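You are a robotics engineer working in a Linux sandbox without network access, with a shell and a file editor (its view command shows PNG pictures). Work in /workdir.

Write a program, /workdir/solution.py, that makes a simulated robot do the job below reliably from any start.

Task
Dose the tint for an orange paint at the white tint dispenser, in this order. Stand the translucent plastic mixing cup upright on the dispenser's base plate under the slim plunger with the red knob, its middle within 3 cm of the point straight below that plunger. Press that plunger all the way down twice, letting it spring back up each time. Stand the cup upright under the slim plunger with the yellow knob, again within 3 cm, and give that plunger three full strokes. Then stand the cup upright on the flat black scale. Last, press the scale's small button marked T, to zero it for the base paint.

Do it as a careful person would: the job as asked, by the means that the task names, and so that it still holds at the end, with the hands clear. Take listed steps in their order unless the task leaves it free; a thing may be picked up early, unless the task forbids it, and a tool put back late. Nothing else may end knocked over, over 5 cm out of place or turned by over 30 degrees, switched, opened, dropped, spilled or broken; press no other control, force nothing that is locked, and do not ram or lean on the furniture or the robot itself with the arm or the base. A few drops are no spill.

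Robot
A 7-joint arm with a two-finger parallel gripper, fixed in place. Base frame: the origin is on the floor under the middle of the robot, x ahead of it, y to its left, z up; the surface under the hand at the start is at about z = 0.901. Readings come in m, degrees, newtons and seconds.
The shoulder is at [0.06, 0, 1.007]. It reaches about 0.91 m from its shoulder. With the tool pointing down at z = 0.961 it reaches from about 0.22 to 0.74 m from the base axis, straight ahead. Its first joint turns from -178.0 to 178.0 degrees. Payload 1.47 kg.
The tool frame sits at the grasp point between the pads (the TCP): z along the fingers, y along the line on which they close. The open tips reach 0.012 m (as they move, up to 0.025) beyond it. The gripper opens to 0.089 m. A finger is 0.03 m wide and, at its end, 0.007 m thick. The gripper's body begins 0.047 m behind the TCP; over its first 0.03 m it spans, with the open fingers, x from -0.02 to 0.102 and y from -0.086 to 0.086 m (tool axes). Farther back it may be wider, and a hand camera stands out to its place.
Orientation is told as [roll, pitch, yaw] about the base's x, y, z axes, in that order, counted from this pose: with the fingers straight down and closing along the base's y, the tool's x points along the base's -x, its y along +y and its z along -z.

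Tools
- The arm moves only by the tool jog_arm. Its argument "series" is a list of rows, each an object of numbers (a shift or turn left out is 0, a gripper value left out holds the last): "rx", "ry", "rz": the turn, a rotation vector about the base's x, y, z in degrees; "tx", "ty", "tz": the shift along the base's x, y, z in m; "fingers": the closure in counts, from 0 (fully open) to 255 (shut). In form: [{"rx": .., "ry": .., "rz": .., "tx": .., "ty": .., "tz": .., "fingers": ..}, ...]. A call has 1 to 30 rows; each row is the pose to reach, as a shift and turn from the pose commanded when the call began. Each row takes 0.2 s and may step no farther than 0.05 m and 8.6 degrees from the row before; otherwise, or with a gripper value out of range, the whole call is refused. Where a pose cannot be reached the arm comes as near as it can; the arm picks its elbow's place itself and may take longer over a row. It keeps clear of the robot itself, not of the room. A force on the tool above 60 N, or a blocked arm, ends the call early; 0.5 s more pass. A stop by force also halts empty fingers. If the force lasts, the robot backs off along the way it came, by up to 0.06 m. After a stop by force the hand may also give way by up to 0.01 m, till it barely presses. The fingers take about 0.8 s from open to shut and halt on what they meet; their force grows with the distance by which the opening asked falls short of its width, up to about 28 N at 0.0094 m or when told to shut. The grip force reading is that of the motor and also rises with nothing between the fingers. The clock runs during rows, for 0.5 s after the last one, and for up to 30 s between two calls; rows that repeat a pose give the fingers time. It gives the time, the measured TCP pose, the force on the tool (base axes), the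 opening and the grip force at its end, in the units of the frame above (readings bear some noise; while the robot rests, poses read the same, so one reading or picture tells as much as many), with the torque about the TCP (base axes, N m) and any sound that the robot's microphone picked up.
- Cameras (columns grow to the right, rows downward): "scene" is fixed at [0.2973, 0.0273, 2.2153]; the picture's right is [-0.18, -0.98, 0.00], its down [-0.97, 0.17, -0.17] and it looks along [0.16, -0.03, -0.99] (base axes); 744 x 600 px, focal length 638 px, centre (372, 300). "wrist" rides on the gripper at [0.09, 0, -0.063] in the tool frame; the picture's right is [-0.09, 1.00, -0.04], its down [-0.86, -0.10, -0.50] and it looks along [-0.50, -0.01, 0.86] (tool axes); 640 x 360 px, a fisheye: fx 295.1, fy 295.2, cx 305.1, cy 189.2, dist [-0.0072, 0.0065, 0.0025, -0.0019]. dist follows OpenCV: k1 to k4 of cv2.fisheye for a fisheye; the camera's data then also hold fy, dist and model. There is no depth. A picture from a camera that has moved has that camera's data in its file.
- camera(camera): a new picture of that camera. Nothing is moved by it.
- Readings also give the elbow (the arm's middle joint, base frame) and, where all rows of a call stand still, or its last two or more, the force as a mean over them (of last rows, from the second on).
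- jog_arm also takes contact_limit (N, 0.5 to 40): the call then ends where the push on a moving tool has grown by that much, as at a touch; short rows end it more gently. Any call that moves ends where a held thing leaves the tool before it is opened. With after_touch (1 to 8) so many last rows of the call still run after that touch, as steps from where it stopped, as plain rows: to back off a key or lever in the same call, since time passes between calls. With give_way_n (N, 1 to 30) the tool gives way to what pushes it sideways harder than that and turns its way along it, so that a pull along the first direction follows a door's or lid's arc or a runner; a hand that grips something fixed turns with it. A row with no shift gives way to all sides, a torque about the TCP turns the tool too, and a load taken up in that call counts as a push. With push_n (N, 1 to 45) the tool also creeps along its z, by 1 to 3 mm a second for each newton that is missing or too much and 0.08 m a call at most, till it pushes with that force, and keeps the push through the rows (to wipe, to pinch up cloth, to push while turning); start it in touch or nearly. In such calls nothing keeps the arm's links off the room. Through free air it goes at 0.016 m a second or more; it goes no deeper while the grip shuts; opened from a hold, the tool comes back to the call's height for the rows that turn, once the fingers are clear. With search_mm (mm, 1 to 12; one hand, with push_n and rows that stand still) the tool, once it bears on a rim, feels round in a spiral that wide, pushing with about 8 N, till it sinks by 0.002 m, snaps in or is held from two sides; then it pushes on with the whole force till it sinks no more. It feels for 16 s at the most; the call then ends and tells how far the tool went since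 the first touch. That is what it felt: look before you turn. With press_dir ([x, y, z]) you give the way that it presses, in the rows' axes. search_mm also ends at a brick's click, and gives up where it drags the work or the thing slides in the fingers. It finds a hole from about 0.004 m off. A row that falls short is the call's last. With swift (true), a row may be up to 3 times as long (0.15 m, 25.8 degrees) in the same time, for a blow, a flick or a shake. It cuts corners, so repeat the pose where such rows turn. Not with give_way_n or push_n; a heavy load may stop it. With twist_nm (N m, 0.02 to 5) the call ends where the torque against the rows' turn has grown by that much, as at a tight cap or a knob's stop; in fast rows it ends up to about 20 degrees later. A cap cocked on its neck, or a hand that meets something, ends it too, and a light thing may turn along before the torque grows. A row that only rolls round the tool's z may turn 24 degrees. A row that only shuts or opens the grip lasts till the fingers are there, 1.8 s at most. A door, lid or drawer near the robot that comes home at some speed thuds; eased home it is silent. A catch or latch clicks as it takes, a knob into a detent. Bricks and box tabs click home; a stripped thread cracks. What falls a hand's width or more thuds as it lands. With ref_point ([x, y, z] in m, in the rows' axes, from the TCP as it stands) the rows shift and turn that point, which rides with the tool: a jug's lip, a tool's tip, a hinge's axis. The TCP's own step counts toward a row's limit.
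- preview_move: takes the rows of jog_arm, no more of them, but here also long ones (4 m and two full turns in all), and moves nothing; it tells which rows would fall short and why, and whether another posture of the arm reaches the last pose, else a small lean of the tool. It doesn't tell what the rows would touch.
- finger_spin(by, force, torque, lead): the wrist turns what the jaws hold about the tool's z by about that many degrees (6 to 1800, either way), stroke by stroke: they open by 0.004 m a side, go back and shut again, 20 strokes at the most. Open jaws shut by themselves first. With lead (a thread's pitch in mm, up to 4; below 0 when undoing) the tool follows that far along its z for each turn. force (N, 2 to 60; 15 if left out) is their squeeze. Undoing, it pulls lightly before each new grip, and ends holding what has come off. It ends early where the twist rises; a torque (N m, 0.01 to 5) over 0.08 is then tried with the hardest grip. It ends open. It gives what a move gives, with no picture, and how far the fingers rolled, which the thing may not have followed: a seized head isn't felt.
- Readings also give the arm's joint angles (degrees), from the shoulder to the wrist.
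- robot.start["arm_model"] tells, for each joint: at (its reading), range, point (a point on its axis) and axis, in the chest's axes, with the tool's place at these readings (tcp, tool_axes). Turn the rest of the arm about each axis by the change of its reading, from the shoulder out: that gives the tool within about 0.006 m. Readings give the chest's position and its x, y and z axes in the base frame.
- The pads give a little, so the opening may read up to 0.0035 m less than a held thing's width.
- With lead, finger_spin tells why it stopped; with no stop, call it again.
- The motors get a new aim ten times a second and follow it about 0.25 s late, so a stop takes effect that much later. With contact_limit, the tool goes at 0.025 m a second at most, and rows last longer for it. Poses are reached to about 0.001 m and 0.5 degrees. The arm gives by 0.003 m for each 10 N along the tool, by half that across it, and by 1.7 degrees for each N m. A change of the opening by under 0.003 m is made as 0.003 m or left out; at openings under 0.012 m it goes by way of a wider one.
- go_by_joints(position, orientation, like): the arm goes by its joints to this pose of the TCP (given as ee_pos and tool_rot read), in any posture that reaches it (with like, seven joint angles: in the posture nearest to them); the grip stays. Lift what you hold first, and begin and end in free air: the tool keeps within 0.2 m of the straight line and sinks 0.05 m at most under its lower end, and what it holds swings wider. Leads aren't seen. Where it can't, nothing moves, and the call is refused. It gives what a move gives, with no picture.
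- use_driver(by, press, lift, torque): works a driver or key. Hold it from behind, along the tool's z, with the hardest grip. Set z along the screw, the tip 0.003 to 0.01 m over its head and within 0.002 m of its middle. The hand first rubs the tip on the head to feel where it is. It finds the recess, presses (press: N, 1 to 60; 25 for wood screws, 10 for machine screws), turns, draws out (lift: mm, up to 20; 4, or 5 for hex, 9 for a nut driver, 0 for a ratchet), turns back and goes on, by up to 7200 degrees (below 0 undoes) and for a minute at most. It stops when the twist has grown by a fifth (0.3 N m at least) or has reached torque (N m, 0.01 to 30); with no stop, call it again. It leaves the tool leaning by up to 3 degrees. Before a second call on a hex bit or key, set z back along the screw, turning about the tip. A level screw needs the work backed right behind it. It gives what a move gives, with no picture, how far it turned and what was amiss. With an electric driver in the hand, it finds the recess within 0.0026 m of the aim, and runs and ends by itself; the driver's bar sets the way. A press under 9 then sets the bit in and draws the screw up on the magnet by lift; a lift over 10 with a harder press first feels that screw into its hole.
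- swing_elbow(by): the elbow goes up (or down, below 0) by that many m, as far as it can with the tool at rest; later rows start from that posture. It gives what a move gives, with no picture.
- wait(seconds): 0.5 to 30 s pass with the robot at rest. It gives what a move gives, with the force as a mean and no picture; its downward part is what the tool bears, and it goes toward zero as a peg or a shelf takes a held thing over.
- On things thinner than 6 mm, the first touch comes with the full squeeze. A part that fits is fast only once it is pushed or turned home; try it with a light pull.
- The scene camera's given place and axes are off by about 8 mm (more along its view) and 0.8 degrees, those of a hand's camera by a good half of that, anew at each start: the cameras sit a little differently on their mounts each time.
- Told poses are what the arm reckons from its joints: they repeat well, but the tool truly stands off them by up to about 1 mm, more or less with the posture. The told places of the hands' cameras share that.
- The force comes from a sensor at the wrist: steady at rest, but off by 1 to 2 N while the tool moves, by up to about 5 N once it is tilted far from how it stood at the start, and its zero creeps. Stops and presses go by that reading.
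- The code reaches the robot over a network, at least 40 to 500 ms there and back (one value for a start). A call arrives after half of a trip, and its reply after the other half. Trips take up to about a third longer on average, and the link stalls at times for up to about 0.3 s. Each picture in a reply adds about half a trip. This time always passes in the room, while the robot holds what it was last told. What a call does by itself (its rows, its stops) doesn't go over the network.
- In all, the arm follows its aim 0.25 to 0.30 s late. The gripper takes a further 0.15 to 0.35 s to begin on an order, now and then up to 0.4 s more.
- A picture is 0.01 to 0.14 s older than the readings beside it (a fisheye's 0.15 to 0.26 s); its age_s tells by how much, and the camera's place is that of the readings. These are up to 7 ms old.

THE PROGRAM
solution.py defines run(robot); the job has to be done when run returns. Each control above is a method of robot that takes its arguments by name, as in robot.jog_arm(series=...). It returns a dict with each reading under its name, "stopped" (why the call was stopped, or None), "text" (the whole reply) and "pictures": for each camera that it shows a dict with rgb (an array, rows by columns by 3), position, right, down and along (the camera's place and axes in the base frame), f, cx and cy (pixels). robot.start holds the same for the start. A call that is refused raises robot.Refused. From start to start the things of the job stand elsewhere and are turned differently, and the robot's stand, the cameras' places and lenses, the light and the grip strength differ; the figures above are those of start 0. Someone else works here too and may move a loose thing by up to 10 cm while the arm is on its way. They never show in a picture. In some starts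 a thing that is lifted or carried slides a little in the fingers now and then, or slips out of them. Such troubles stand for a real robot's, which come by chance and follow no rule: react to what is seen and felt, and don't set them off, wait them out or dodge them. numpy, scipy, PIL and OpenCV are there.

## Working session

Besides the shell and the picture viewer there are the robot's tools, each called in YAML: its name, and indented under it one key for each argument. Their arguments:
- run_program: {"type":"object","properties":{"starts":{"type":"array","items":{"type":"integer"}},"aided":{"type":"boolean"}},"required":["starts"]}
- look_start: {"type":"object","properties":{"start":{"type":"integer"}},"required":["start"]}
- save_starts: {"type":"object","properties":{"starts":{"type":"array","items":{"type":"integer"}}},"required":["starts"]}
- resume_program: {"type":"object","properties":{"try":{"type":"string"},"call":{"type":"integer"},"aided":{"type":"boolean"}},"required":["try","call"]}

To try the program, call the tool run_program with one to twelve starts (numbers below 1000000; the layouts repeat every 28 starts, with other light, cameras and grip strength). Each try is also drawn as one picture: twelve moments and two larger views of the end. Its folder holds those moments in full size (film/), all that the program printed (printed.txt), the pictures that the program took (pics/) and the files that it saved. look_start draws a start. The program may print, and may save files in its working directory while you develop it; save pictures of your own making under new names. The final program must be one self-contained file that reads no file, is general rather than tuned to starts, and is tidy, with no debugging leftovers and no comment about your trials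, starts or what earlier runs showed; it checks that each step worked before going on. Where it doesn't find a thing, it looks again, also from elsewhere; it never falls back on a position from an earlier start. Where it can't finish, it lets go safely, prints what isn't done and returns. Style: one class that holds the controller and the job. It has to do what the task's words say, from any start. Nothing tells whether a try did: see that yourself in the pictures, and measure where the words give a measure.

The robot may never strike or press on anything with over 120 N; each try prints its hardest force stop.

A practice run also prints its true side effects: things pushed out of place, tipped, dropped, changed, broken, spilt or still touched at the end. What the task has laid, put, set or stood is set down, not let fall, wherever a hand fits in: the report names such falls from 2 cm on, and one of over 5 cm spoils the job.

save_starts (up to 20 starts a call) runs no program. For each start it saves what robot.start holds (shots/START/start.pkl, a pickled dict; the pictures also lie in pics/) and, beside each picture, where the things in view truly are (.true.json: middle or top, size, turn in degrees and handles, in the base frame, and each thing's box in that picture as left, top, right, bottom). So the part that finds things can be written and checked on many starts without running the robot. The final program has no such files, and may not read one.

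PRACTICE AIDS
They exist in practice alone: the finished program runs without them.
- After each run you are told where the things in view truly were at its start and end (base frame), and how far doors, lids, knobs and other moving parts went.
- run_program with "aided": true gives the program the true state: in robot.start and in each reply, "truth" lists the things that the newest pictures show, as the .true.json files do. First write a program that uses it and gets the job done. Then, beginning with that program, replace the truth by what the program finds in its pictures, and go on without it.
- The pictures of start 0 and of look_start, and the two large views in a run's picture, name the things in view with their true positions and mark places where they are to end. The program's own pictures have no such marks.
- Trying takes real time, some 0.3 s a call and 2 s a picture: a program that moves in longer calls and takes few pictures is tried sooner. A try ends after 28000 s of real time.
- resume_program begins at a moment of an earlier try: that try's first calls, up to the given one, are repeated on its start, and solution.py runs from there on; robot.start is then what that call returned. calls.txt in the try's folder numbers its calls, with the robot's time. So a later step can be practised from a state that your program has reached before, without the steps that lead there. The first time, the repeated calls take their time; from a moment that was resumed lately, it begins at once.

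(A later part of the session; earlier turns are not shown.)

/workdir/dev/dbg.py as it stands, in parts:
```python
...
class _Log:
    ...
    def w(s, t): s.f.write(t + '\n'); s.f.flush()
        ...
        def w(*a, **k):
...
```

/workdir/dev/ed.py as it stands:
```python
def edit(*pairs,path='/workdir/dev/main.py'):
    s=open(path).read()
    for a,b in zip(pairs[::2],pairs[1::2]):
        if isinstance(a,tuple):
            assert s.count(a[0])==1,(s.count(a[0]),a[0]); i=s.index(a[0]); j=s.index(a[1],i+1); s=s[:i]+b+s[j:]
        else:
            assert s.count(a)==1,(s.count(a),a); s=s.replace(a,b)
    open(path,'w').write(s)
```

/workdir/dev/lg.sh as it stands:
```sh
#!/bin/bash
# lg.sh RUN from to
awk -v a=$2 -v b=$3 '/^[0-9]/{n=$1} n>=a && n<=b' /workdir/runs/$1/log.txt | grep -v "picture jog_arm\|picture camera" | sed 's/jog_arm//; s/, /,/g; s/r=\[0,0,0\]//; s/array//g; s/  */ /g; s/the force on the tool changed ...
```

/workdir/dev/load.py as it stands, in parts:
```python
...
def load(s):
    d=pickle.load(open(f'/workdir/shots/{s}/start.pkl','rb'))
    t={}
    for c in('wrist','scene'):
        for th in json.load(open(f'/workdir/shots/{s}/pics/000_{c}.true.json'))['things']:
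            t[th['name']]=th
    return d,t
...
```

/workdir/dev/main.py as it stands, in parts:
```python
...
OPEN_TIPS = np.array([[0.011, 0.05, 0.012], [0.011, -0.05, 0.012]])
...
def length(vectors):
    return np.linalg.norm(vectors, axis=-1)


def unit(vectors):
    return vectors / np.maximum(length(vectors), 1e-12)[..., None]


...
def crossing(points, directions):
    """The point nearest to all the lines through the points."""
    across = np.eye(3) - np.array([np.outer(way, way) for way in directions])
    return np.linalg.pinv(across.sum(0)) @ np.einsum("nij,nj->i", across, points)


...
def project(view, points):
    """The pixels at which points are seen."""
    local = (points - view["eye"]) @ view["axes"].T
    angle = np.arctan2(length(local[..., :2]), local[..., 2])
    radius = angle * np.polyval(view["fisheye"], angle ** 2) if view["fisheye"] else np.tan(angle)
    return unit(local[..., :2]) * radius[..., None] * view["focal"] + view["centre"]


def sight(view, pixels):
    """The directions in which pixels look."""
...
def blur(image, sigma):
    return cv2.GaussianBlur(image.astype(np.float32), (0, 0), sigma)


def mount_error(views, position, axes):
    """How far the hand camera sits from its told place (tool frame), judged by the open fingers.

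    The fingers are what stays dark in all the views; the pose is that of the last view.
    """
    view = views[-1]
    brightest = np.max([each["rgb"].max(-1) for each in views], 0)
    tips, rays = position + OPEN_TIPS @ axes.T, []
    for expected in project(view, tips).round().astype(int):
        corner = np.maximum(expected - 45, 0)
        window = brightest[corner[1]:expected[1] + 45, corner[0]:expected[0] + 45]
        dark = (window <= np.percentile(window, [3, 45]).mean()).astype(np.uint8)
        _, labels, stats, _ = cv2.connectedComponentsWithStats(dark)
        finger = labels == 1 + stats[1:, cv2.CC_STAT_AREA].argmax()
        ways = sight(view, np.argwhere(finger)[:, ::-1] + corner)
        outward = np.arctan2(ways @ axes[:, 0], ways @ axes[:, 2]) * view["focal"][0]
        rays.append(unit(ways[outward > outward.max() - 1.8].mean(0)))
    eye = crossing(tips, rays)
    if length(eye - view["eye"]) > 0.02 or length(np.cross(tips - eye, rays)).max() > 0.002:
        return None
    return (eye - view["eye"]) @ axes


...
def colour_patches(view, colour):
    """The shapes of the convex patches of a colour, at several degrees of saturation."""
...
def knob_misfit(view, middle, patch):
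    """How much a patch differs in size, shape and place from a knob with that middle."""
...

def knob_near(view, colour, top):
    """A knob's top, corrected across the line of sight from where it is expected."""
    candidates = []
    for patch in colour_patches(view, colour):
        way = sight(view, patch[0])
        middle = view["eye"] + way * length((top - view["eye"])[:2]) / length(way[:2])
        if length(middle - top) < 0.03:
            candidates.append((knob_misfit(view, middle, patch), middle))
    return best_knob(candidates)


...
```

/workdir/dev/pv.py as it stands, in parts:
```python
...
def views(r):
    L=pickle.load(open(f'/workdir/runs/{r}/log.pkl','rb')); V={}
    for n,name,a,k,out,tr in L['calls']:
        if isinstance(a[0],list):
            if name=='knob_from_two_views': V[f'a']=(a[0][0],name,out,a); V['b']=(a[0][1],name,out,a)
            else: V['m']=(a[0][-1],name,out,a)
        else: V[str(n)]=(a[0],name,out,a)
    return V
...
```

run_program:
  starts: [238]
  aided: true

```text
start 238: the program ran to its end; ended at 432 s after 332 calls; force stops 0; side effects: none; picture: runs/031_start238/film.png
truly, at the start (base frame, m): mixing cup middle [0.403, -0.036, 0.96], turned 85.0 degrees; tint dispenser stand top [0.592, -0.1, 0.917], turned -94.0 degrees; red tint plunger middle [0.596, 0.08, 1.274], slid to -0.0 (shut 0.0, open 0.016); yellow tint plunger middle [0.587, -0.04, 1.274], slid to -0.0 (shut 0.0, open 0.016); paint scale pan top [0.426, 0.334, 0.923], turned -90.0 degrees; paint scale tare button middle [0.322, 0.279, 0.924], slid to -0.0 (shut 0.0, open 0.002); paint tin lid middle [0.386, -0.173, 1.015], turned -83.0 degrees; blue tint plunger middle [0.578, -0.159, 1.274], slid to -0.0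 (shut 0.0, open 0.016); paddle stick middle [0.299, -0.021, 0.907], turned -95.0 degrees; air vent cover middle [0.346, 0.17, 0.915], turned 168.0 degrees; white base tin middle [0.386, -0.173, 0.958], turned -83.0 degrees; black tint plunger middle [0.568, -0.279, 1.274], slid to -0.0 (shut 0.0, open 0.016); paint scale middle [0.408, 0.334, 0.914], turned -90.0 degrees; eggshell paint tin middle [0.322, -0.313, 0.969], turned -84.0 degrees
truly, at the end (base frame, m): mixing cup middle [0.427, 0.33, 0.978], turned 130.0 degrees; tint dispenser stand top [0.592, -0.1, 0.917], turned -94.0 degrees; red tint plunger middle [0.596, 0.08, 1.274], slid to -0.0 (shut 0.0, open 0.016); yellow tint plunger middle [0.587, -0.04, 1.274], slid to -0.0 (shut 0.0, open 0.016); paint scale pan top [0.426, 0.334, 0.923], turned -90.0 degrees; paint scale tare button middle [0.322, 0.279, 0.924], slid to -0.0 (shut 0.0, open 0.002); paint scale middle [0.408, 0.334, 0.914], turned -90.0 degrees; air vent cover middle [0.346, 0.17, 0.915], turned 168.0 degrees; paddle stick middle [0.299, -0.021, 0.907], turned -95.0 degrees
truly, parts that move: red tint plunger slides from 0 (shut) to 16 (open) mm: -0 at the start, -0 to 16 on the way, -0 at the end; yellow tint plunger slides from 0 (shut) to 16 (open) mm: -0 at the start, -0 to 16 on the way, -0 at the end; paint scale tare button slides from 0 (shut) to 2 (open) mm: -0 at the start, -0 to 2 on the way, -0 at the end; blue tint plunger slides from 0 (shut) to 16 (open) mm: -0 at the start, -0 to -0 on the way, -0 at the end; black tint plunger slides from 0 (shut) to 16 (open) mm: -0 at the start, -0 to -0 on the way, -0 at the end; spray booth fan switch turns from -12 (shut) to 12 (open) degrees: -12 at the start, -12 to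 -12 on the way, -12 at the end; label printer print button slides from 0 (shut) to 4 (open) mm: -0 at the start, -0 to -0 on the way, -0 at the end; label printer power switch turns from -12 (shut) to 12 (open) degrees: -12 at the start, -12 to -12 on the way, -12 at the end
Done: find the dispenser.
Done: find the cup.
The cup stands 7 mm from the point below the red plunger.
The red plunger went down 17.4 mm.
The red plunger went down 17.6 mm.
Done: dose the red tint.
The cup stands 5 mm from the point below the yellow plunger.
The yellow plunger went down 17.3 mm.
The yellow plunger went down 17.2 mm.
The yellow plunger went down 17.2 mm.
Done: dose the yellow tint.
The scale is not under the cup: taking the cup back.
Done: stand the cup on the scale.
Done: zero the scale.
```

```bash
cd /workdir; python3 dev/cs.py 031; grep "stopped\|OUTOF" runs/031_start238/log.txt | grep -v "swing_elbow" | cut -c1-150; dev/lg.sh 031_start238 28 52 150 | grep -v preview; awk 'length>100{print FILENAME":"NR": "$0}' dev/main.py
```

```text
031_start238 126 find_cup [-6.5 -4.1  3.2] tilt 0 [0. 0.] size 0.988
find_cup 11 mean [-2.5 -2.   1.7  0. ] std [2.6 1.  1.3 0. ] max [6.5 4.1 3.7 0. ]
close_in near 5 mean [-1.8 -0.9  1.1  0. ] std [1.3 0.4 1.5 0. ] max [3.  1.6 3.4 0. ]
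carry 22 mean [-1.2 -0.4  0.9  1. ] std [1.  0.5 1.  0. ] max [2.7 1.6 2.8 1. ]
close_in far 4 mean [-0.4 -1.3  1.2  0. ] std [3.6 0.5 0.7 0. ] max [5.4 1.9 2.1 0. ]
57 dose/move_cup/let_go jog_arm {'contact_limit': 3} n=21 d=[0, 0, -60] r=[0, 0, 0]  -> t=64.2 p=[0.4862, -0.0204, 1.0176] F=[-0.2, -0.1, 0.9] gap=0.0
82 dose/move_cup/let_go jog_arm {'contact_limit': 3} n=21 d=[0, 0, -60] r=[0, 0, 0]  -> t=100.3 p=[0.5493, 0.0531, 1.0176] F=[0.0, 0.1, 1.2] gap=0.010
148 dose/move_cup/let_go jog_arm {'contact_limit': 3} n=21 d=[0, 0, -60] r=[0, 0, 0]  -> t=183.6 p=[0.5401, -0.0619, 1.0161] F=[-0.1, -0.1, 1.2] gap=0
250 weigh/move_cup/let_go jog_arm {'contact_limit': 3} n=21 d=[0, 0, -60] r=[0, 0, 0]  -> t=325.1 p=[0.5395, -0.0654, 1.0202] F=[0.0, 0.1, 1.2] gap=0.
290 weigh/move_cup/let_go jog_arm {'contact_limit': 3} n=21 d=[0, 0, -60] r=[0, 0, 0]  -> t=392.9 p=[0.4278, 0.2842, 1.0248] F=[-0.2, -0.1, 0.9] gap=0
28 measure_cup/find_cup/look_at n=7 d=[66,-90,11] r=[0,2,-40] 0 -> p=[0.3044,0.0698,1.2226] F=[0.1,-0.1,0.1] gap=0.0888 J=[36,-39,-5,108,-13,106,-119]
 fit_cup -> (([ 0.401 ,-0.0381, 0.907 ]),([0.,0.,1.])) mid [ 0.401 -0.0381 0.962 ] TRUE [0.403,-0.036,0.96] tilt 0
32 measure_cup/find_cup/look_at n=5 d=[42,-55,-101] r=[-7,-10,-9] 0 -> p=[0.3461,0.0155,1.1206] F=[0.0,0.6,0.4] gap=0.0888 J=[31,-48,-7,134,-26,86,-11
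 fit_cup -> (([ 0.4038,-0.0381, 0.9044]),([0.,0.,1.])) mid [ 0.4038 -0.0381 0.9594] TRUE [0.403,-0.036,0.96] tilt 0
36 dose/find_cup/look_at n=1 d=[3,-1,-3] 0 -> p=[0.3493,0.014,1.1192] F=[-0.1,0.1,0.0] gap=0.0888 J=[31,-48,-7,135,-26,85,-112] 
 fit_cup -> (([ 0.4009,-0.0363, 0.9069]),([0.,0.,1.])) mid [ 0.4009 -0.0363 0.9619] TRUE [0.403,-0.036,0.96] tilt 0
41 dose/move_cup/close_in n=3 d=[-13,-51,-44] r=[-2,-10,-9] 130 -> p=[0.3367,-0.0359,1.0749] F=[0.0,0.1,0.6] gap=0.0431 J=[25,-61,-8,151,-34,76,-103] 
 fit_cup -> (([ 0.4011,-0.0358, 0.9065]),([0.,0.,1.])) mid [ 0.4011 -0.0358 0.9615] TRUE [0.403,-0.036,0.96] tilt 0
44 dose/move_cup/close_in n=1 d=[0,0,0] -> p=[0.3374,-0.0368,1.0749] F=[0.2,-0.1,0.2] gap=0.0431 J=[24,-61,-8,151,-34,76,-103] 
45 dose/move_cup/take_hold {'contact_limit': 4} n=3 d=[30,-26,-69] -> p=[0.3671,-0.063,1.006] F=[0.1,0.1,0.2] gap=0.0431 J=[21,-57,-17,159,-43,61,-101
46 dose/move_cup/take_hold n=8 d=[0,0,0] 245 -> p=[0.367,-0.0631,1.0058] F=[0.0,0.1,0.3] gap=0.0084 J=[21,-57,-17,160,-43,61,-101] 
47 dose/move_cup/take_hold n=1 d=[0,0,0] 255 -> p=[0.367,-0.0631,1.0058] F=[0.0,0.2,0.3] gap=0.0084 J=[21,-57,-17,160,-43,61,-101] 
48 dose/move_cup/carry {'contact_limit': 3} n=2 d=[0,0,33] -> p=[0.3669,-0.0629,1.0391] F=[0.1,-0.2,0.1] gap=0.0084 J=[22,-57,-15,154,-40,66,-104] 
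 fit_cup -> (([ 0.4033,-0.0371, 0.9405]),([0.,0.,1.])) mid [ 0.4033 -0.0371 0.9955] TRUE [0.404,-0.036,0.994] tilt 1
51 dose/move_cup/carry {'contact_limit': 3} n=5 d=[94,35,-1] r=[0,0,-2] -> p=[0.4607,-0.0284,1.0386] F=[0.2,0.1,0.3] gap=0.0084 J=[26,-32,-16,141,-39,
dev/main.py:214:     """The rough tops of the red and yellow knobs, from one steep view that shows them side by side."""
dev/main.py:366:     plan = sample(view["rgb"][..., 1].copy(), project(view, around + grid(span, span, [0])[:, :, 0]))
dev/main.py:414:         self.mount = (make_view(robot.start["pictures"]["wrist"])["eye"] - self.position) @ self.axes
dev/main.py:635:                                       + (self.cup_size * CUP_RIM_RADIUS - 0.007) * level(heading - 90))
dev/main.py:641:         plan = self.reachable(poses, foot, np.clip(wish, bearing(foot) - 68, bearing(foot) - 30) + swerve)
dev/main.py:663:         """Slide the fingers over the cup's wall and shut them, the last of the way in small steps."""
dev/main.py:831:         """Take the arm back to the pose in which it began and, if there is a way, to that posture."""
dev/main.py:836:                 position=start["ee_pos"], orientation=start["tool_rot"], like=start["joint angles"]))
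```

View /workdir/runs/031_start238/film.png

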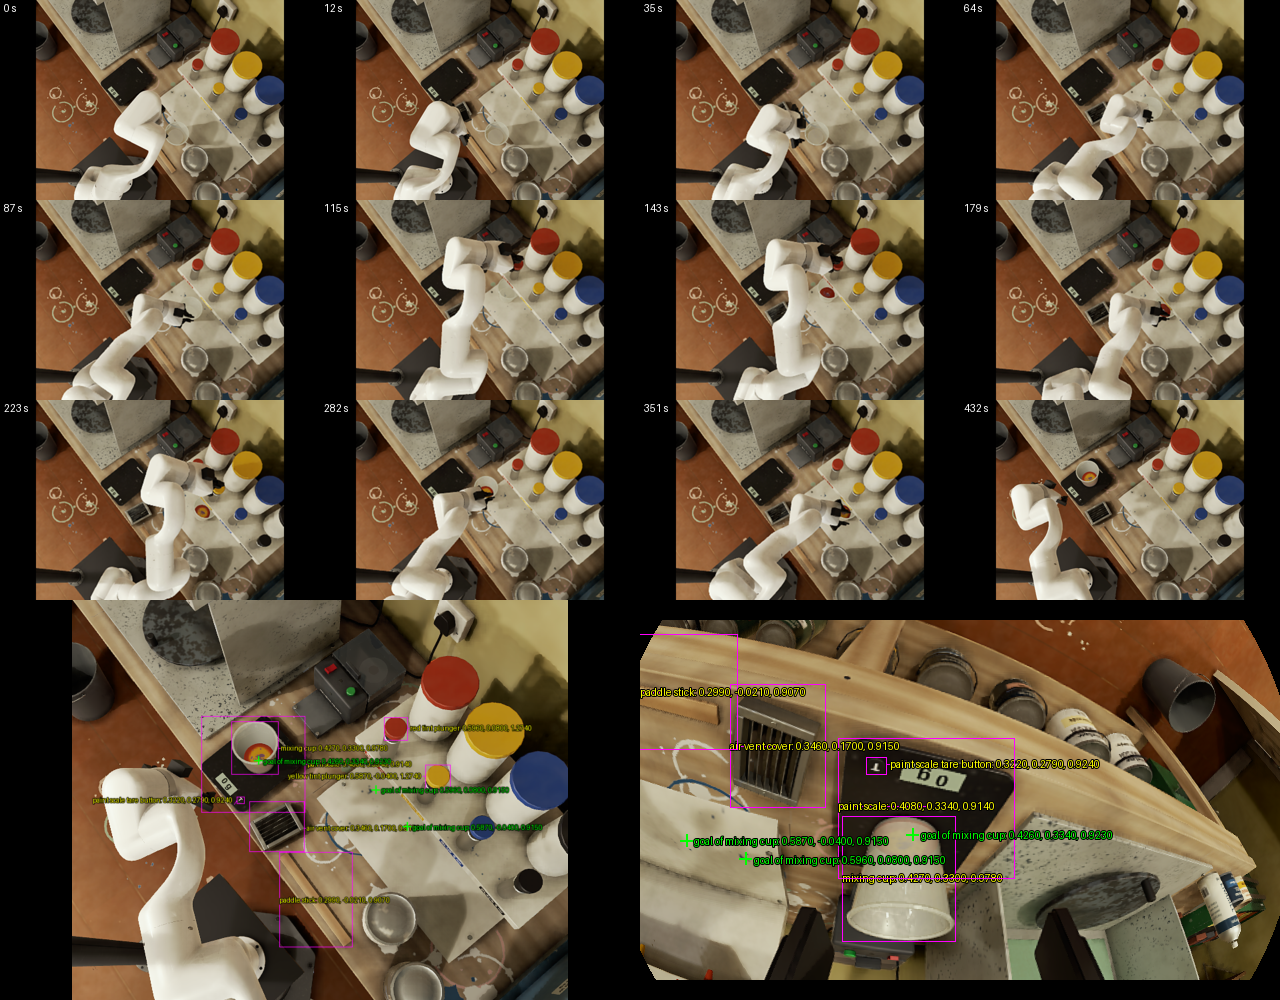

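```bash
cd /workdir; for r in runs/02[479]*/ runs/031*/; do n=$(grep -c mount_error $r/log.txt); a=$(grep -c "knobs_from_above -> (None" $r/log.txt); [ $n -gt 1 -o $a -gt 0 ] && { echo $r; grep "knobs_from_above\|mount_error\|knob_from_two" $r/log.txt; }; done; python3 - <<'E'
import sys,pickle,numpy as np,cv2
sys.path.insert(0,'/workdir/dev')
ims=[]
for r in ('031_start238','027_start213'):
    C=pickle.load(open(f'/workdir/runs/{r}/log.pkl','rb'))['calls']
    c=[c for c in C if c[1]=='mount_error'][0]; v=c[2][0]
    sc=[c for c in C if c[1]=='knobs_from_above'][0][2][0]
    ims.append(np.hstack([cv2.resize(sc['rgb'],(446,360))]+[x['rgb'][::-1,::-1] for x in v[1:3]]))
cv2.imwrite('/workdir/dev/w.png',np.vstack(ims)[...,::-1])
E
```

```text
runs/027_start207/
      knobs_from_above -> (array([0.5934, 0.1848, 1.28  ]), array([0.6075, 0.0668, 1.28  ]))
      mount_error -> None
      mount_error -> [-0.0018  0.0056  0.0037]
      knob_from_two_views -> [0.6037 0.1823 1.2861]
      knob_from_two_views -> [0.6267 0.0605 1.2839]
runs/027_start213/
      knobs_from_above -> (array([0.4663, 0.3706, 1.28  ]), array([0.5429, 0.2794, 1.28  ]))
      mount_error -> None
      mount_error -> None
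      knobs_from_above -> (array([0.4663, 0.3706, 1.28  ]), array([0.5429, 0.2794, 1.28  ]))
      mount_error -> None
      mount_error -> [ 0.0002  0.005  -0.0071]
      knob_from_two_views -> None
      knob_from_two_views -> [0.5563 0.2807 1.2893]
      knobs_from_above -> (array([0.4663, 0.3706, 1.28  ]), array([0.5429, 0.2793, 1.28  ]))
      mount_error -> [-0.0001  0.0001  0.0001]
      knob_from_two_views -> [0.4775 0.3716 1.2892]
      knob_from_two_views -> [0.5577 0.2795 1.2879]
runs/031_start238/
      knobs_from_above -> (array([0.5988, 0.0836, 1.28  ]), array([ 0.5894, -0.0359,  1.28  ]))
      mount_error -> [ 0.0047  0.0035 -0.0017]
      knob_from_two_views -> [0.5942 0.0788 1.2858]
      knob_from_two_views -> None
      mount_error -> [-0.      0.0002  0.0002]
      knob_from_two_views -> [0.589  0.0796 1.287 ]
      knob_from_two_views -> [ 0.5797 -0.0367  1.2873]
```

View /workdir/dev/w.png

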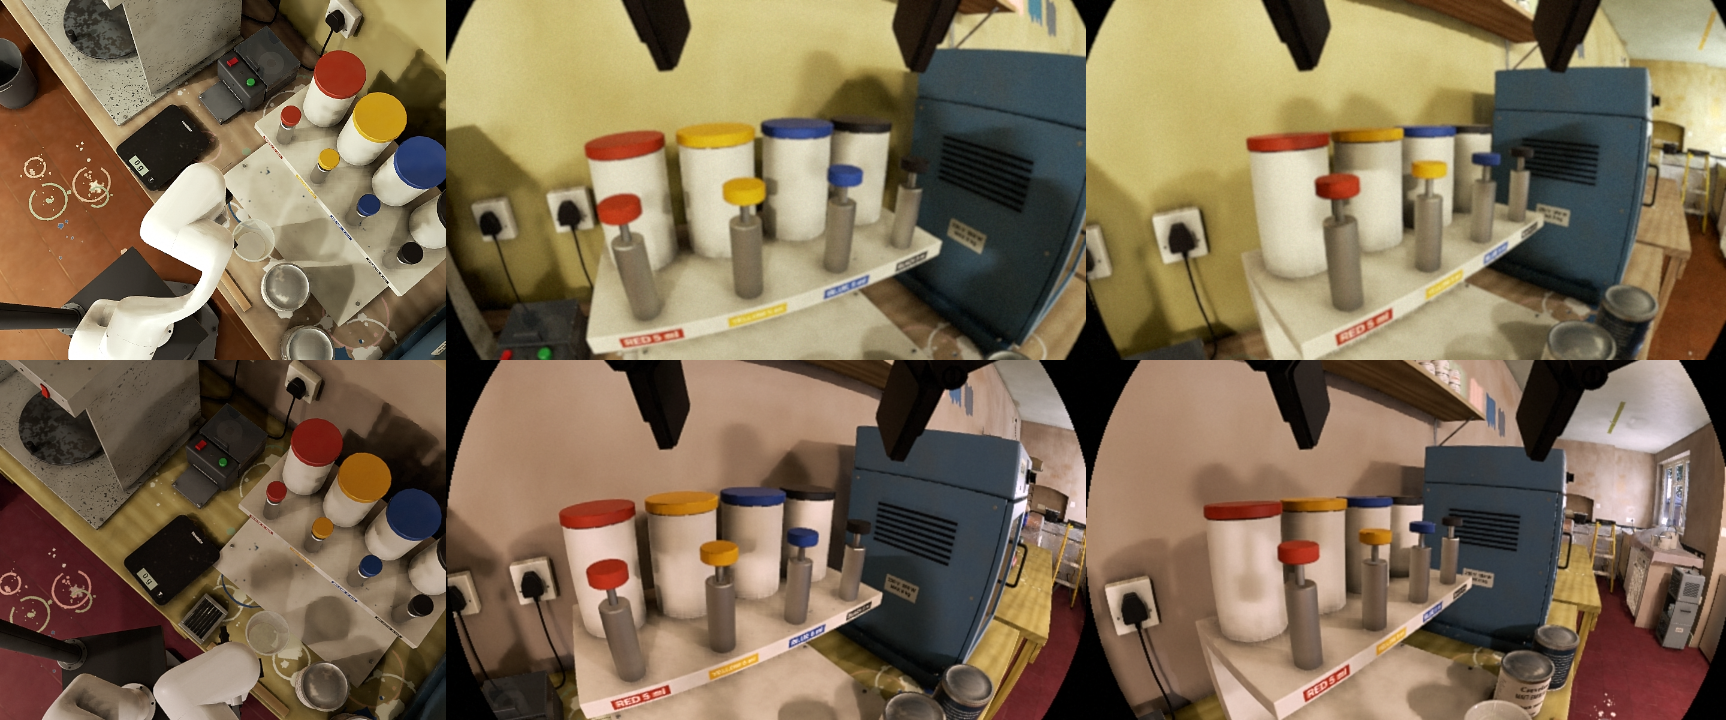

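```bash
cd /workdir; cat > dev/me.py <<'E'
import sys,pickle,numpy as np,cv2,inspect
sys.path.insert(0,'/workdir/dev')
import main as S
np.set_printoptions(precision=1,suppress=True,linewidth=200)
src=inspect.getsource(S.mount_error).replace("        rays.append(","        IM.append((window,finger))\n        rays.append(").replace("    if length(eye","    print(1000*(eye - view['eye']) @ axes,1000*length(np.cross(tips - eye, rays)))\n    if length(eye")
S.IM=[]; exec(src,S.__dict__)
for r in ('027_start213','027_start207'):
    C=pickle.load(open(f'/workdir/runs/{r}/log.pkl','rb'))['calls']
    for i,c in enumerate([c for c in C if c[1]=='mount_error']):
        print(r,end=' '); S.mount_error(c[2][0][:4+3*i],*c[2][1:])
ims=[np.vstack([cv2.resize(w,(130,130),interpolation=0),cv2.resize(f.astype(np.uint8)*255,(130,130),interpolation=0)]) for w,f in S.IM]
cv2.imwrite('/workdir/dev/w.png',np.hstack(ims))
C=pickle.load(open('/workdir/runs/031_start238/log.pkl','rb'))['calls']
c=[c for c in C if c[1]=='knob_from_two_views'][1]
for v in c[2][0]:
    m=np.array([0.587,-0.04,1.278]); print(S.project(v,m),[(p[0].round(),round(S.knob_misfit(v,m,p),2)) for p in S.colour_patches(v,'yellow')])
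    x,y=S.project(v,m).round().astype(int); h=cv2.cvtColor(S.blur(v['rgb'],.7),cv2.COLOR_RGB2HSV)
    print((100*h[y-24:y+25:3,x-27:x+28:3,1]).astype(int))
E
python3 dev/me.py
```

```text
027_start213 [-1.2  4.8 -8.7] [2.3 2.3]
027_start213 [-1.4  5.3 -7.8] [2. 2.]
027_start213 [-1.6  5.1 -7.9] [2. 2.]
027_start213 [ 0.2  5.  -7.1] [0.1 0.1]
027_start213 [-0.1  0.1  0.1] [0.1 0.1]
027_start207 [-14.2  10.5   9.3] [4.4 4.4]
027_start207 [-1.8  5.6  3.7] [0.2 0.2]
[343.1 167.4] [(array([348., 137.]), np.float64(2.52)), (array([255., 118.]), np.float64(4.36)), (array([328.,  44.]), np.float64(3.93)), (array([206.,   4.]), np.float64(6.02)), (array([172.,  42.]), np.float64(5.99)), (array([54., 10.]), np.float64(8.09)), (array([19., 40.]), np.float64(8.95)), (array([175., 334.]), np.float64(6.17)), (array([328.,  44.]), np.float64(4.08)), (array([590.,  39.]), np.float64(6.85)), (array([181.,  50.]), np.float64(5.38)), (array([479.,   2.]), np.float64(6.59)), (array([107., 353.]), np.float64(7.59)), (array([175., 334.]), np.float64(6.17)), (array([316.,  47.]), np.float64(4.73)), (array([337.,  42.]), np.float64(4.54)), (array([589.,  40.]), np.float64(6.91)), (array([133.,  28.]), np.float64(7.46)), (array([109., 353.]), np.float64(7.6)), (array([402., 119.]), np.float64(3.35)), (array([590.,  40.]), np.float64(7.0)), (array([370., 224.]), np.float64(2.11))]
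[[46 47 52 51 40 35 36 26 23 34 32 27 19 14 13 13 13 13 13]
 [44 45 50 57 50 23 23 25 24 31 17 15 13 13 13 13 14 14 15]
 [44 46 44 67 55 20 19 24 24 30 17 12 13 13 13 14 14 13 14]
 [41 41 43 92 61 23 23 34 41 53 28 18 15 14 13 13 13 13 14]
 [36 43 49 98 91 60 62 75 78 81 72 61 51 34 20 14 14 13 14]
 [33 46 74 88 87 87 89 90 89 91 91 91 90 83 61 28 14 14 14]
 [33 60 79 91 92 92 90 90 91 91 91 93 94 96 92 59 19 13 14]
 [36 65 85 93 91 92 91 91 90 90 90 93 94 95 95 72 22 13 13]
 [44 67 86 91 92 91 91 90 91 90 91 91 94 95 96 79 24 13 13]
 [42 68 85 92 92 93 92 94 94 94 93 93 94 94 95 79 25 13 13]
 [40 64 84 94 94 94 94 92 93 93 93 93 93 94 92 76 25 13 13]
 [40 55 77 92 94 94 93 93 94 94 93 94 92 91 79 47 18 13 13]
 [40 43 62 87 89 88 86 89 90 88 86 82 73 56 33 18 13 13 14]
 [32 35 40 94 93 60 46 48 48 44 38 33 24 17 14 13 14 14 13]
 [30 31 34 81 87 31 20 18 16 15 14 13 13 13 13 12 13 14 14]
 [31 31 34 78 86 27 18 16 15 13 13 13 12 14 13 13 13 14 14]
 [30 33 35 78 89 28 18 16 14 13 14 13 13 12 13 13 13 13 13]]
[297.9 189.4] [(array([245., 171.]), np.float64(2.99)), (array([304., 152.]), np.float64(2.91)), (array([282.,  75.]), np.float64(4.32)), (array([216.,  71.]), np.float64(4.99)), (array([200.,  20.]), np.float64(6.16)), (array([271., 253.]), np.float64(2.99)), (array([297., 189.]), np.float64(0.07)), (array([316., 141.]), np.float64(3.03)), (array([282.,  75.]), np.float64(4.46)), (array([219.,  74.]), np.float64(4.7)), (array([191.,  55.]), np.float64(5.96)), (array([360., 225.]), np.float64(2.76)), (array([393., 196.]), np.float64(4.91)), (array([297., 190.]), np.float64(0.11)), (array([546.,  92.]), np.float64(8.98)), (array([240., 342.]), np.float64(5.86)), (array([360., 224.]), np.float64(2.77)), (array([297., 190.]), np.float64(0.21)), (array([360., 224.]), np.float64(2.82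)), (array([297., 189.]), np.float64(0.34)), (array([332., 225.]), np.float64(2.85)), (array([369., 223.]), np.float64(2.9)), (array([298., 189.]), np.float64(0.54)), (array([505.,  29.]), np.float64(8.5)), (array([519.,  24.]), np.float64(9.33))]
[[35 17 14 14 16 20 24 24 21 30 30 29 28 27 28 30 35 30 12]
 [34 17 15 14 15 14 14 17 21 30 24 21 23 26 29 31 37 29 12]
 [31 17 15 15 14 15 15 16 21 31 23 22 24 29 37 39 38 31 13]
 [31 16 15 15 14 14 14 16 22 33 25 23 27 38 37 38 39 31 14]
 [28 16 15 15 15 15 15 16 23 34 25 25 30 36 38 39 40 32 14]
 [30 15 15 18 21 25 31 39 50 63 48 40 40 42 39 38 39 34 15]
 [28 15 18 38 61 70 74 78 82 85 85 82 82 75 57 41 39 34 15]
 [30 16 24 66 85 86 86 87 89 90 94 96 98 95 74 39 31 29 16]
 [28 15 25 70 87 85 86 87 87 92 94 97 99 97 73 36 32 29 17]
 [26 14 26 70 87 87 87 87 88 88 92 96 99 98 73 36 32 30 17]
 [26 13 22 62 81 85 84 85 85 83 85 85 86 84 67 34 31 31 17]
 [27 12 15 25 39 51 55 56 58 59 59 59 58 52 41 32 32 30 17]
 [26 13 13 13 15 17 17 18 19 21 21 23 24 27 29 30 33 31 18]
 [24 13 12 13 14 13 13 14 14 15 15 18 21 24 29 32 34 33 18]
 [25 13 13 13 12 13 13 13 14 15 16 19 20 24 28 31 33 33 18]
 [26 13 13 13 13 13 13 13 13 15 15 17 20 23 27 31 32 31 19]
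 [25 14 13 12 12 12 13 13 13 14 15 17 19 22 28 30 32 31 19]]
```

View /workdir/dev/w.png

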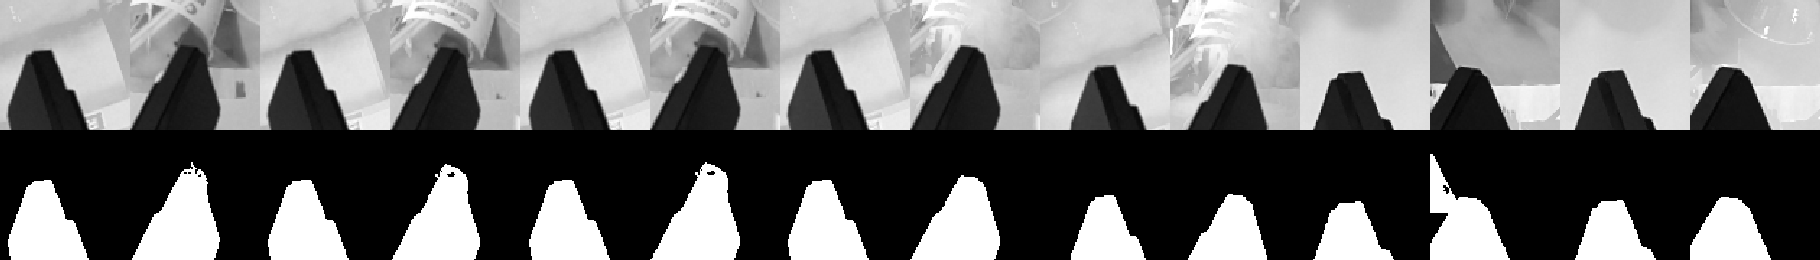

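```bash
cd /workdir; cp dev/main.py dev/mb.py; python3 - <<'E'
import sys; sys.path.insert(0,'dev')
from ed import edit
edit(("def mount_error(","# Seeing the knobs"),'''def mount_error(views, position, axes):
    """How far the hand camera sits from its told place (tool frame), or None if that is unclear.

    It is judged by the open fingers, which stay dark in all the views; the pose is the last view's.
    """
    view, tips = views[-1], position + OPEN_TIPS @ axes.T
    brightest = np.max([each["rgb"].max(-1) for each in views], 0)

    def toward_tip(expected, greyness):
        corner = np.maximum(expected - 45, 0)
        window = brightest[corner[1]:expected[1] + 45, corner[0]:expected[0] + 45]
        dark = window <= np.percentile(window, [3, 45]) @ [1 - greyness, greyness]
        _, labels, stats, _ = cv2.connectedComponentsWithStats(dark.astype(np.uint8))
        finger = labels == 1 + stats[1:, cv2.CC_STAT_AREA].argmax()
        ways = sight(view, np.argwhere(finger)[:, ::-1] + corner)
        outward = np.arctan2(ways @ axes[:, 0], ways @ axes[:, 2]) * view["focal"][0]
        return unit(ways[outward > outward.max() - 1.8].mean(0))

    for greyness in (0.5, 0.35, 0.2):
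        rays = [toward_tip(pixel, greyness) for pixel in project(view, tips).round().astype(int)]
        eye = crossing(tips, rays)
        if length(eye - view["eye"]) < 0.02 and length(np.cross(tips - eye, rays)).max() < 0.0015:
            return (eye - view["eye"]) @ axes
    return None


''',
'''    """The shapes of the convex patches of a colour, at several degrees of saturation."""
''','''    """The shapes of a colour's convex patches, at several saturations and with slivers cut off."""
''',
'''    for least in np.arange(0.35, 0.9, 0.1):
        mask = (tinted & (saturation > least)).astype(np.uint8)
        mask = cv2.morphologyEx(mask, cv2.MORPH_OPEN, np.ones((3, 3)))
''','''    for least, sliver in itertools.product(np.arange(0.35, 0.9, 0.1), (3, 11)):
        mask = (tinted & (saturation > least)).astype(np.uint8)
        disc = cv2.getStructuringElement(cv2.MORPH_ELLIPSE, (sliver, sliver))
        mask = cv2.morphologyEx(mask, cv2.MORPH_OPEN, disc)
''')
E
cat > dev/me.py <<'E'
import sys,pickle,numpy as np,cv2,inspect,glob,time
sys.path.insert(0,'/workdir/dev')
import main as S
np.set_printoptions(precision=1,suppress=True,linewidth=200)
src=inspect.getsource(S.mount_error).replace("        if length(eye","        print(1000*(eye - view['eye']) @ axes,'%.1f'%(1000*length(np.cross(tips - eye, rays))[0]),end=' | ');continue\n        if length(eye")
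exec(src,S.__dict__)
for f in sorted(glob.glob('/workdir/runs/0[23]*/log.pkl')):
    r=f.split('/')[3]
    if r[:3] not in sys.argv[1:]: continue
    C=pickle.load(open(f,'rb'))['calls']
    c=[c for c in C if c[1]=='mount_error'][0]
    print(r[-3:],end=' '); S.mount_error(c[2][0][:4],*c[2][1:]); d={};T=0
    for c in C:
        if c[1] in ('knob_from_two_views','knob_near','knobs_from_above'):
            t=time.process_time(); o=getattr(S,c[1])(*c[2]); T=max(T,time.process_time()-t)
            if o is None or c[4] is None: print(c[1],c[0],'was',c[4],'now',None if o is None else 1000*o,end=' ')
            else: d[c[1]]=max(d.get(c[1],0),1000*abs(np.array(o)-c[4]).max())
    print(np.array(list(d.values())),'%.1fs'%T)
E
python3 dev/me.py 024 027 029 031
```

```text
201 [-1.8  1.6  0.3] 0.6 | [-1.6  1.2  0.3] 0.5 | [-1.5  1.4  0.5] 0.5 | [0.1 0.  0. ] 0.4s
202 [-11.   -0.2   3.7] 0.9 | [-8.4 -1.4  2.4] 0.1 | [-8.2 -1.6  2.4] 0.3 | [0.1 0.2 0. ] 0.6s
203 [ 0.5 -2.   2.1] 0.2 | [ 0.2 -2.3  2.6] 0.2 | [ 0.4 -2.1  2.5] 0.2 | [0.1 0.2 0. ] 0.6s
204 [-0.6 -5.7 -7.1] 0.0 | [-0.1 -5.5 -7.4] 0.1 | [ 0.3 -5.6 -7.6] 0.1 | [0.1 0.1 0.1] 0.6s
205 [-6.7  5.4  2.2] 0.5 | [-6.6  5.4  2.1] 0.4 | [-6.4  5.2  2.1] 0.4 | [0.1 0.8 0.1] 0.8s
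206 [-0.7 -0.3  1.1] 0.0 | [-0.6 -0.3  1.3] 0.1 | [-0.6 -0.4  1.4] 0.0 | [0.1 0.1 0. ] 0.5s
207 [-1.8  5.6  3.7] 0.2 | [-1.8  5.7  3.8] 0.2 | [-1.7  5.7  3.8] 0.2 | [0.1 0.3 0. ] 0.6s
208 [-1.5 -3.6  2.2] 0.5 | [-0.9 -3.8  1.8] 0.4 | [-1.1 -3.8  2.1] 0.5 | [0.3 1.  0. ] 0.6s
202 [-8.7 -1.9  2.3] 0.1 | [-8.7 -1.7  2.5] 0.1 | [-8.5 -1.9  2.5] 0.3 | [0.1 0.1 0. ] 0.6s
204 [-0.6 -5.8 -7.4] 0.1 | [-0.2 -5.6 -7.7] 0.1 | [ 0.1 -5.7 -7.7] 0.1 | [0.1 0.  0. ] 0.8s
207 [-14.2  10.5   9.3] 4.4 | [-1.7  6.   3.8] 0.2 | [-1.4  6.   3.7] 0.2 | [0.1 0.3 0. ] 0.4s
209 [-3.6  0.1  3.6] 0.3 | [-3.7  0.1  3.8] 0.3 | [-3.1  0.2  3.4] 0.2 | [0.1 0.4 0. ] 0.6s
210 [-5.  -5.6 12.2] 0.2 | [-5.2 -5.5 12.5] 0.2 | [-4.8 -5.2 12.4] 0.2 | [0.  0.8 0. ] 0.6s
211 [-5.4 -1.4  2.1] 0.1 | [-5.6 -1.3  2.5] 0.1 | [-5.3 -1.5  2.5] 0.1 | [0.2 1.  0.2] 0.5s
212 [-2.4 -2.  -0.2] 1.4 | [-3.6 -0.6  3.2] 0.1 | [-3.  -0.3  2.9] 0.2 | [0.1 0.2 0. ] 0.5s
213 [-1.2  4.8 -8.7] 2.3 | [ 0.7  5.1 -7.4] 0.4 | [ 0.3  5.  -6.8] 0.3 | knob_from_two_views 52 was None now None [0.1 0.6 0.1] 1.2s
214 [-4.6  1.5 12.7] 0.1 | [-4.6  1.5 12.9] 0.1 | [-4.6  1.5 13. ] 0.1 | [0.1 0.4 0. ] 0.6s
215 [-1.6  1.6  5.8] 0.2 | [-1.3  1.4  5.7] 0.1 | [-1.3  1.6  6. ] 0.2 | [0.1 0.5 0. ] 0.5s
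216 [-0.   2.8 -3. ] 0.1 | [-0.3  2.7 -2.5] 0.0 | [ 0.7  2.5 -3.1] 0.1 | [0.2 0.3 0.1] 0.6s
217 [-1.6  2.9 -4.1] 0.7 | [-1.2  2.8 -4. ] 0.7 | [-1.1  2.8 -4.1] 0.7 | [0.5 0.8 0.1] 0.6s
218 [-3.6  0.1  3.5] 0.1 | [-3.3  0.1  3.7] 0.1 | [-3.1  0.   3.8] 0.1 | [0.1 0.4 0. ] 0.4s
219 [ 1.2  1.5 -5.3] 0.2 | [ 1.1  1.5 -5.1] 0.2 | [ 1.4  1.5 -5.4] 0.3 | [0.1 0.4 0. ] 0.8s
220 [-3.3 -2.6  3.5] 0.1 | [-3.2 -2.6  3.6] 0.2 | [-2.9 -2.7  3.7] 0.2 | [0.3 0.2 0. ] 0.6s
221 [ 0.9  4.8 -8.5] 0.2 | [ 1.6  4.6 -8.8] 0.2 | [ 1.5  4.5 -8.7] 0.2 | [0.2 3.2 0. ] 0.8s
222 [ 3.4 -1.3 -6.3] 0.3 | [ 3.2 -1.6 -5.9] 0.3 | [ 3.1 -1.4 -5.7] 0.2 | [0.2 0.4 0. ] 0.4s
223 [-3.5 -3.7 -7.3] 0.3 | [-3.8 -3.8 -6.8] 0.2 | [-4.2 -3.7 -6.3] 0.3 | [0.2 1.  0. ] 0.4s
238 [ 4.7  3.5 -1.7] 0.2 | [ 5.   3.2 -1.8] 0.2 | [ 5.   3.4 -1.5] 0.2 | knob_from_two_views 13 was None now [ 589.6  -44.8 1283.8] [0.  1.5 0.2] 1.2s
```

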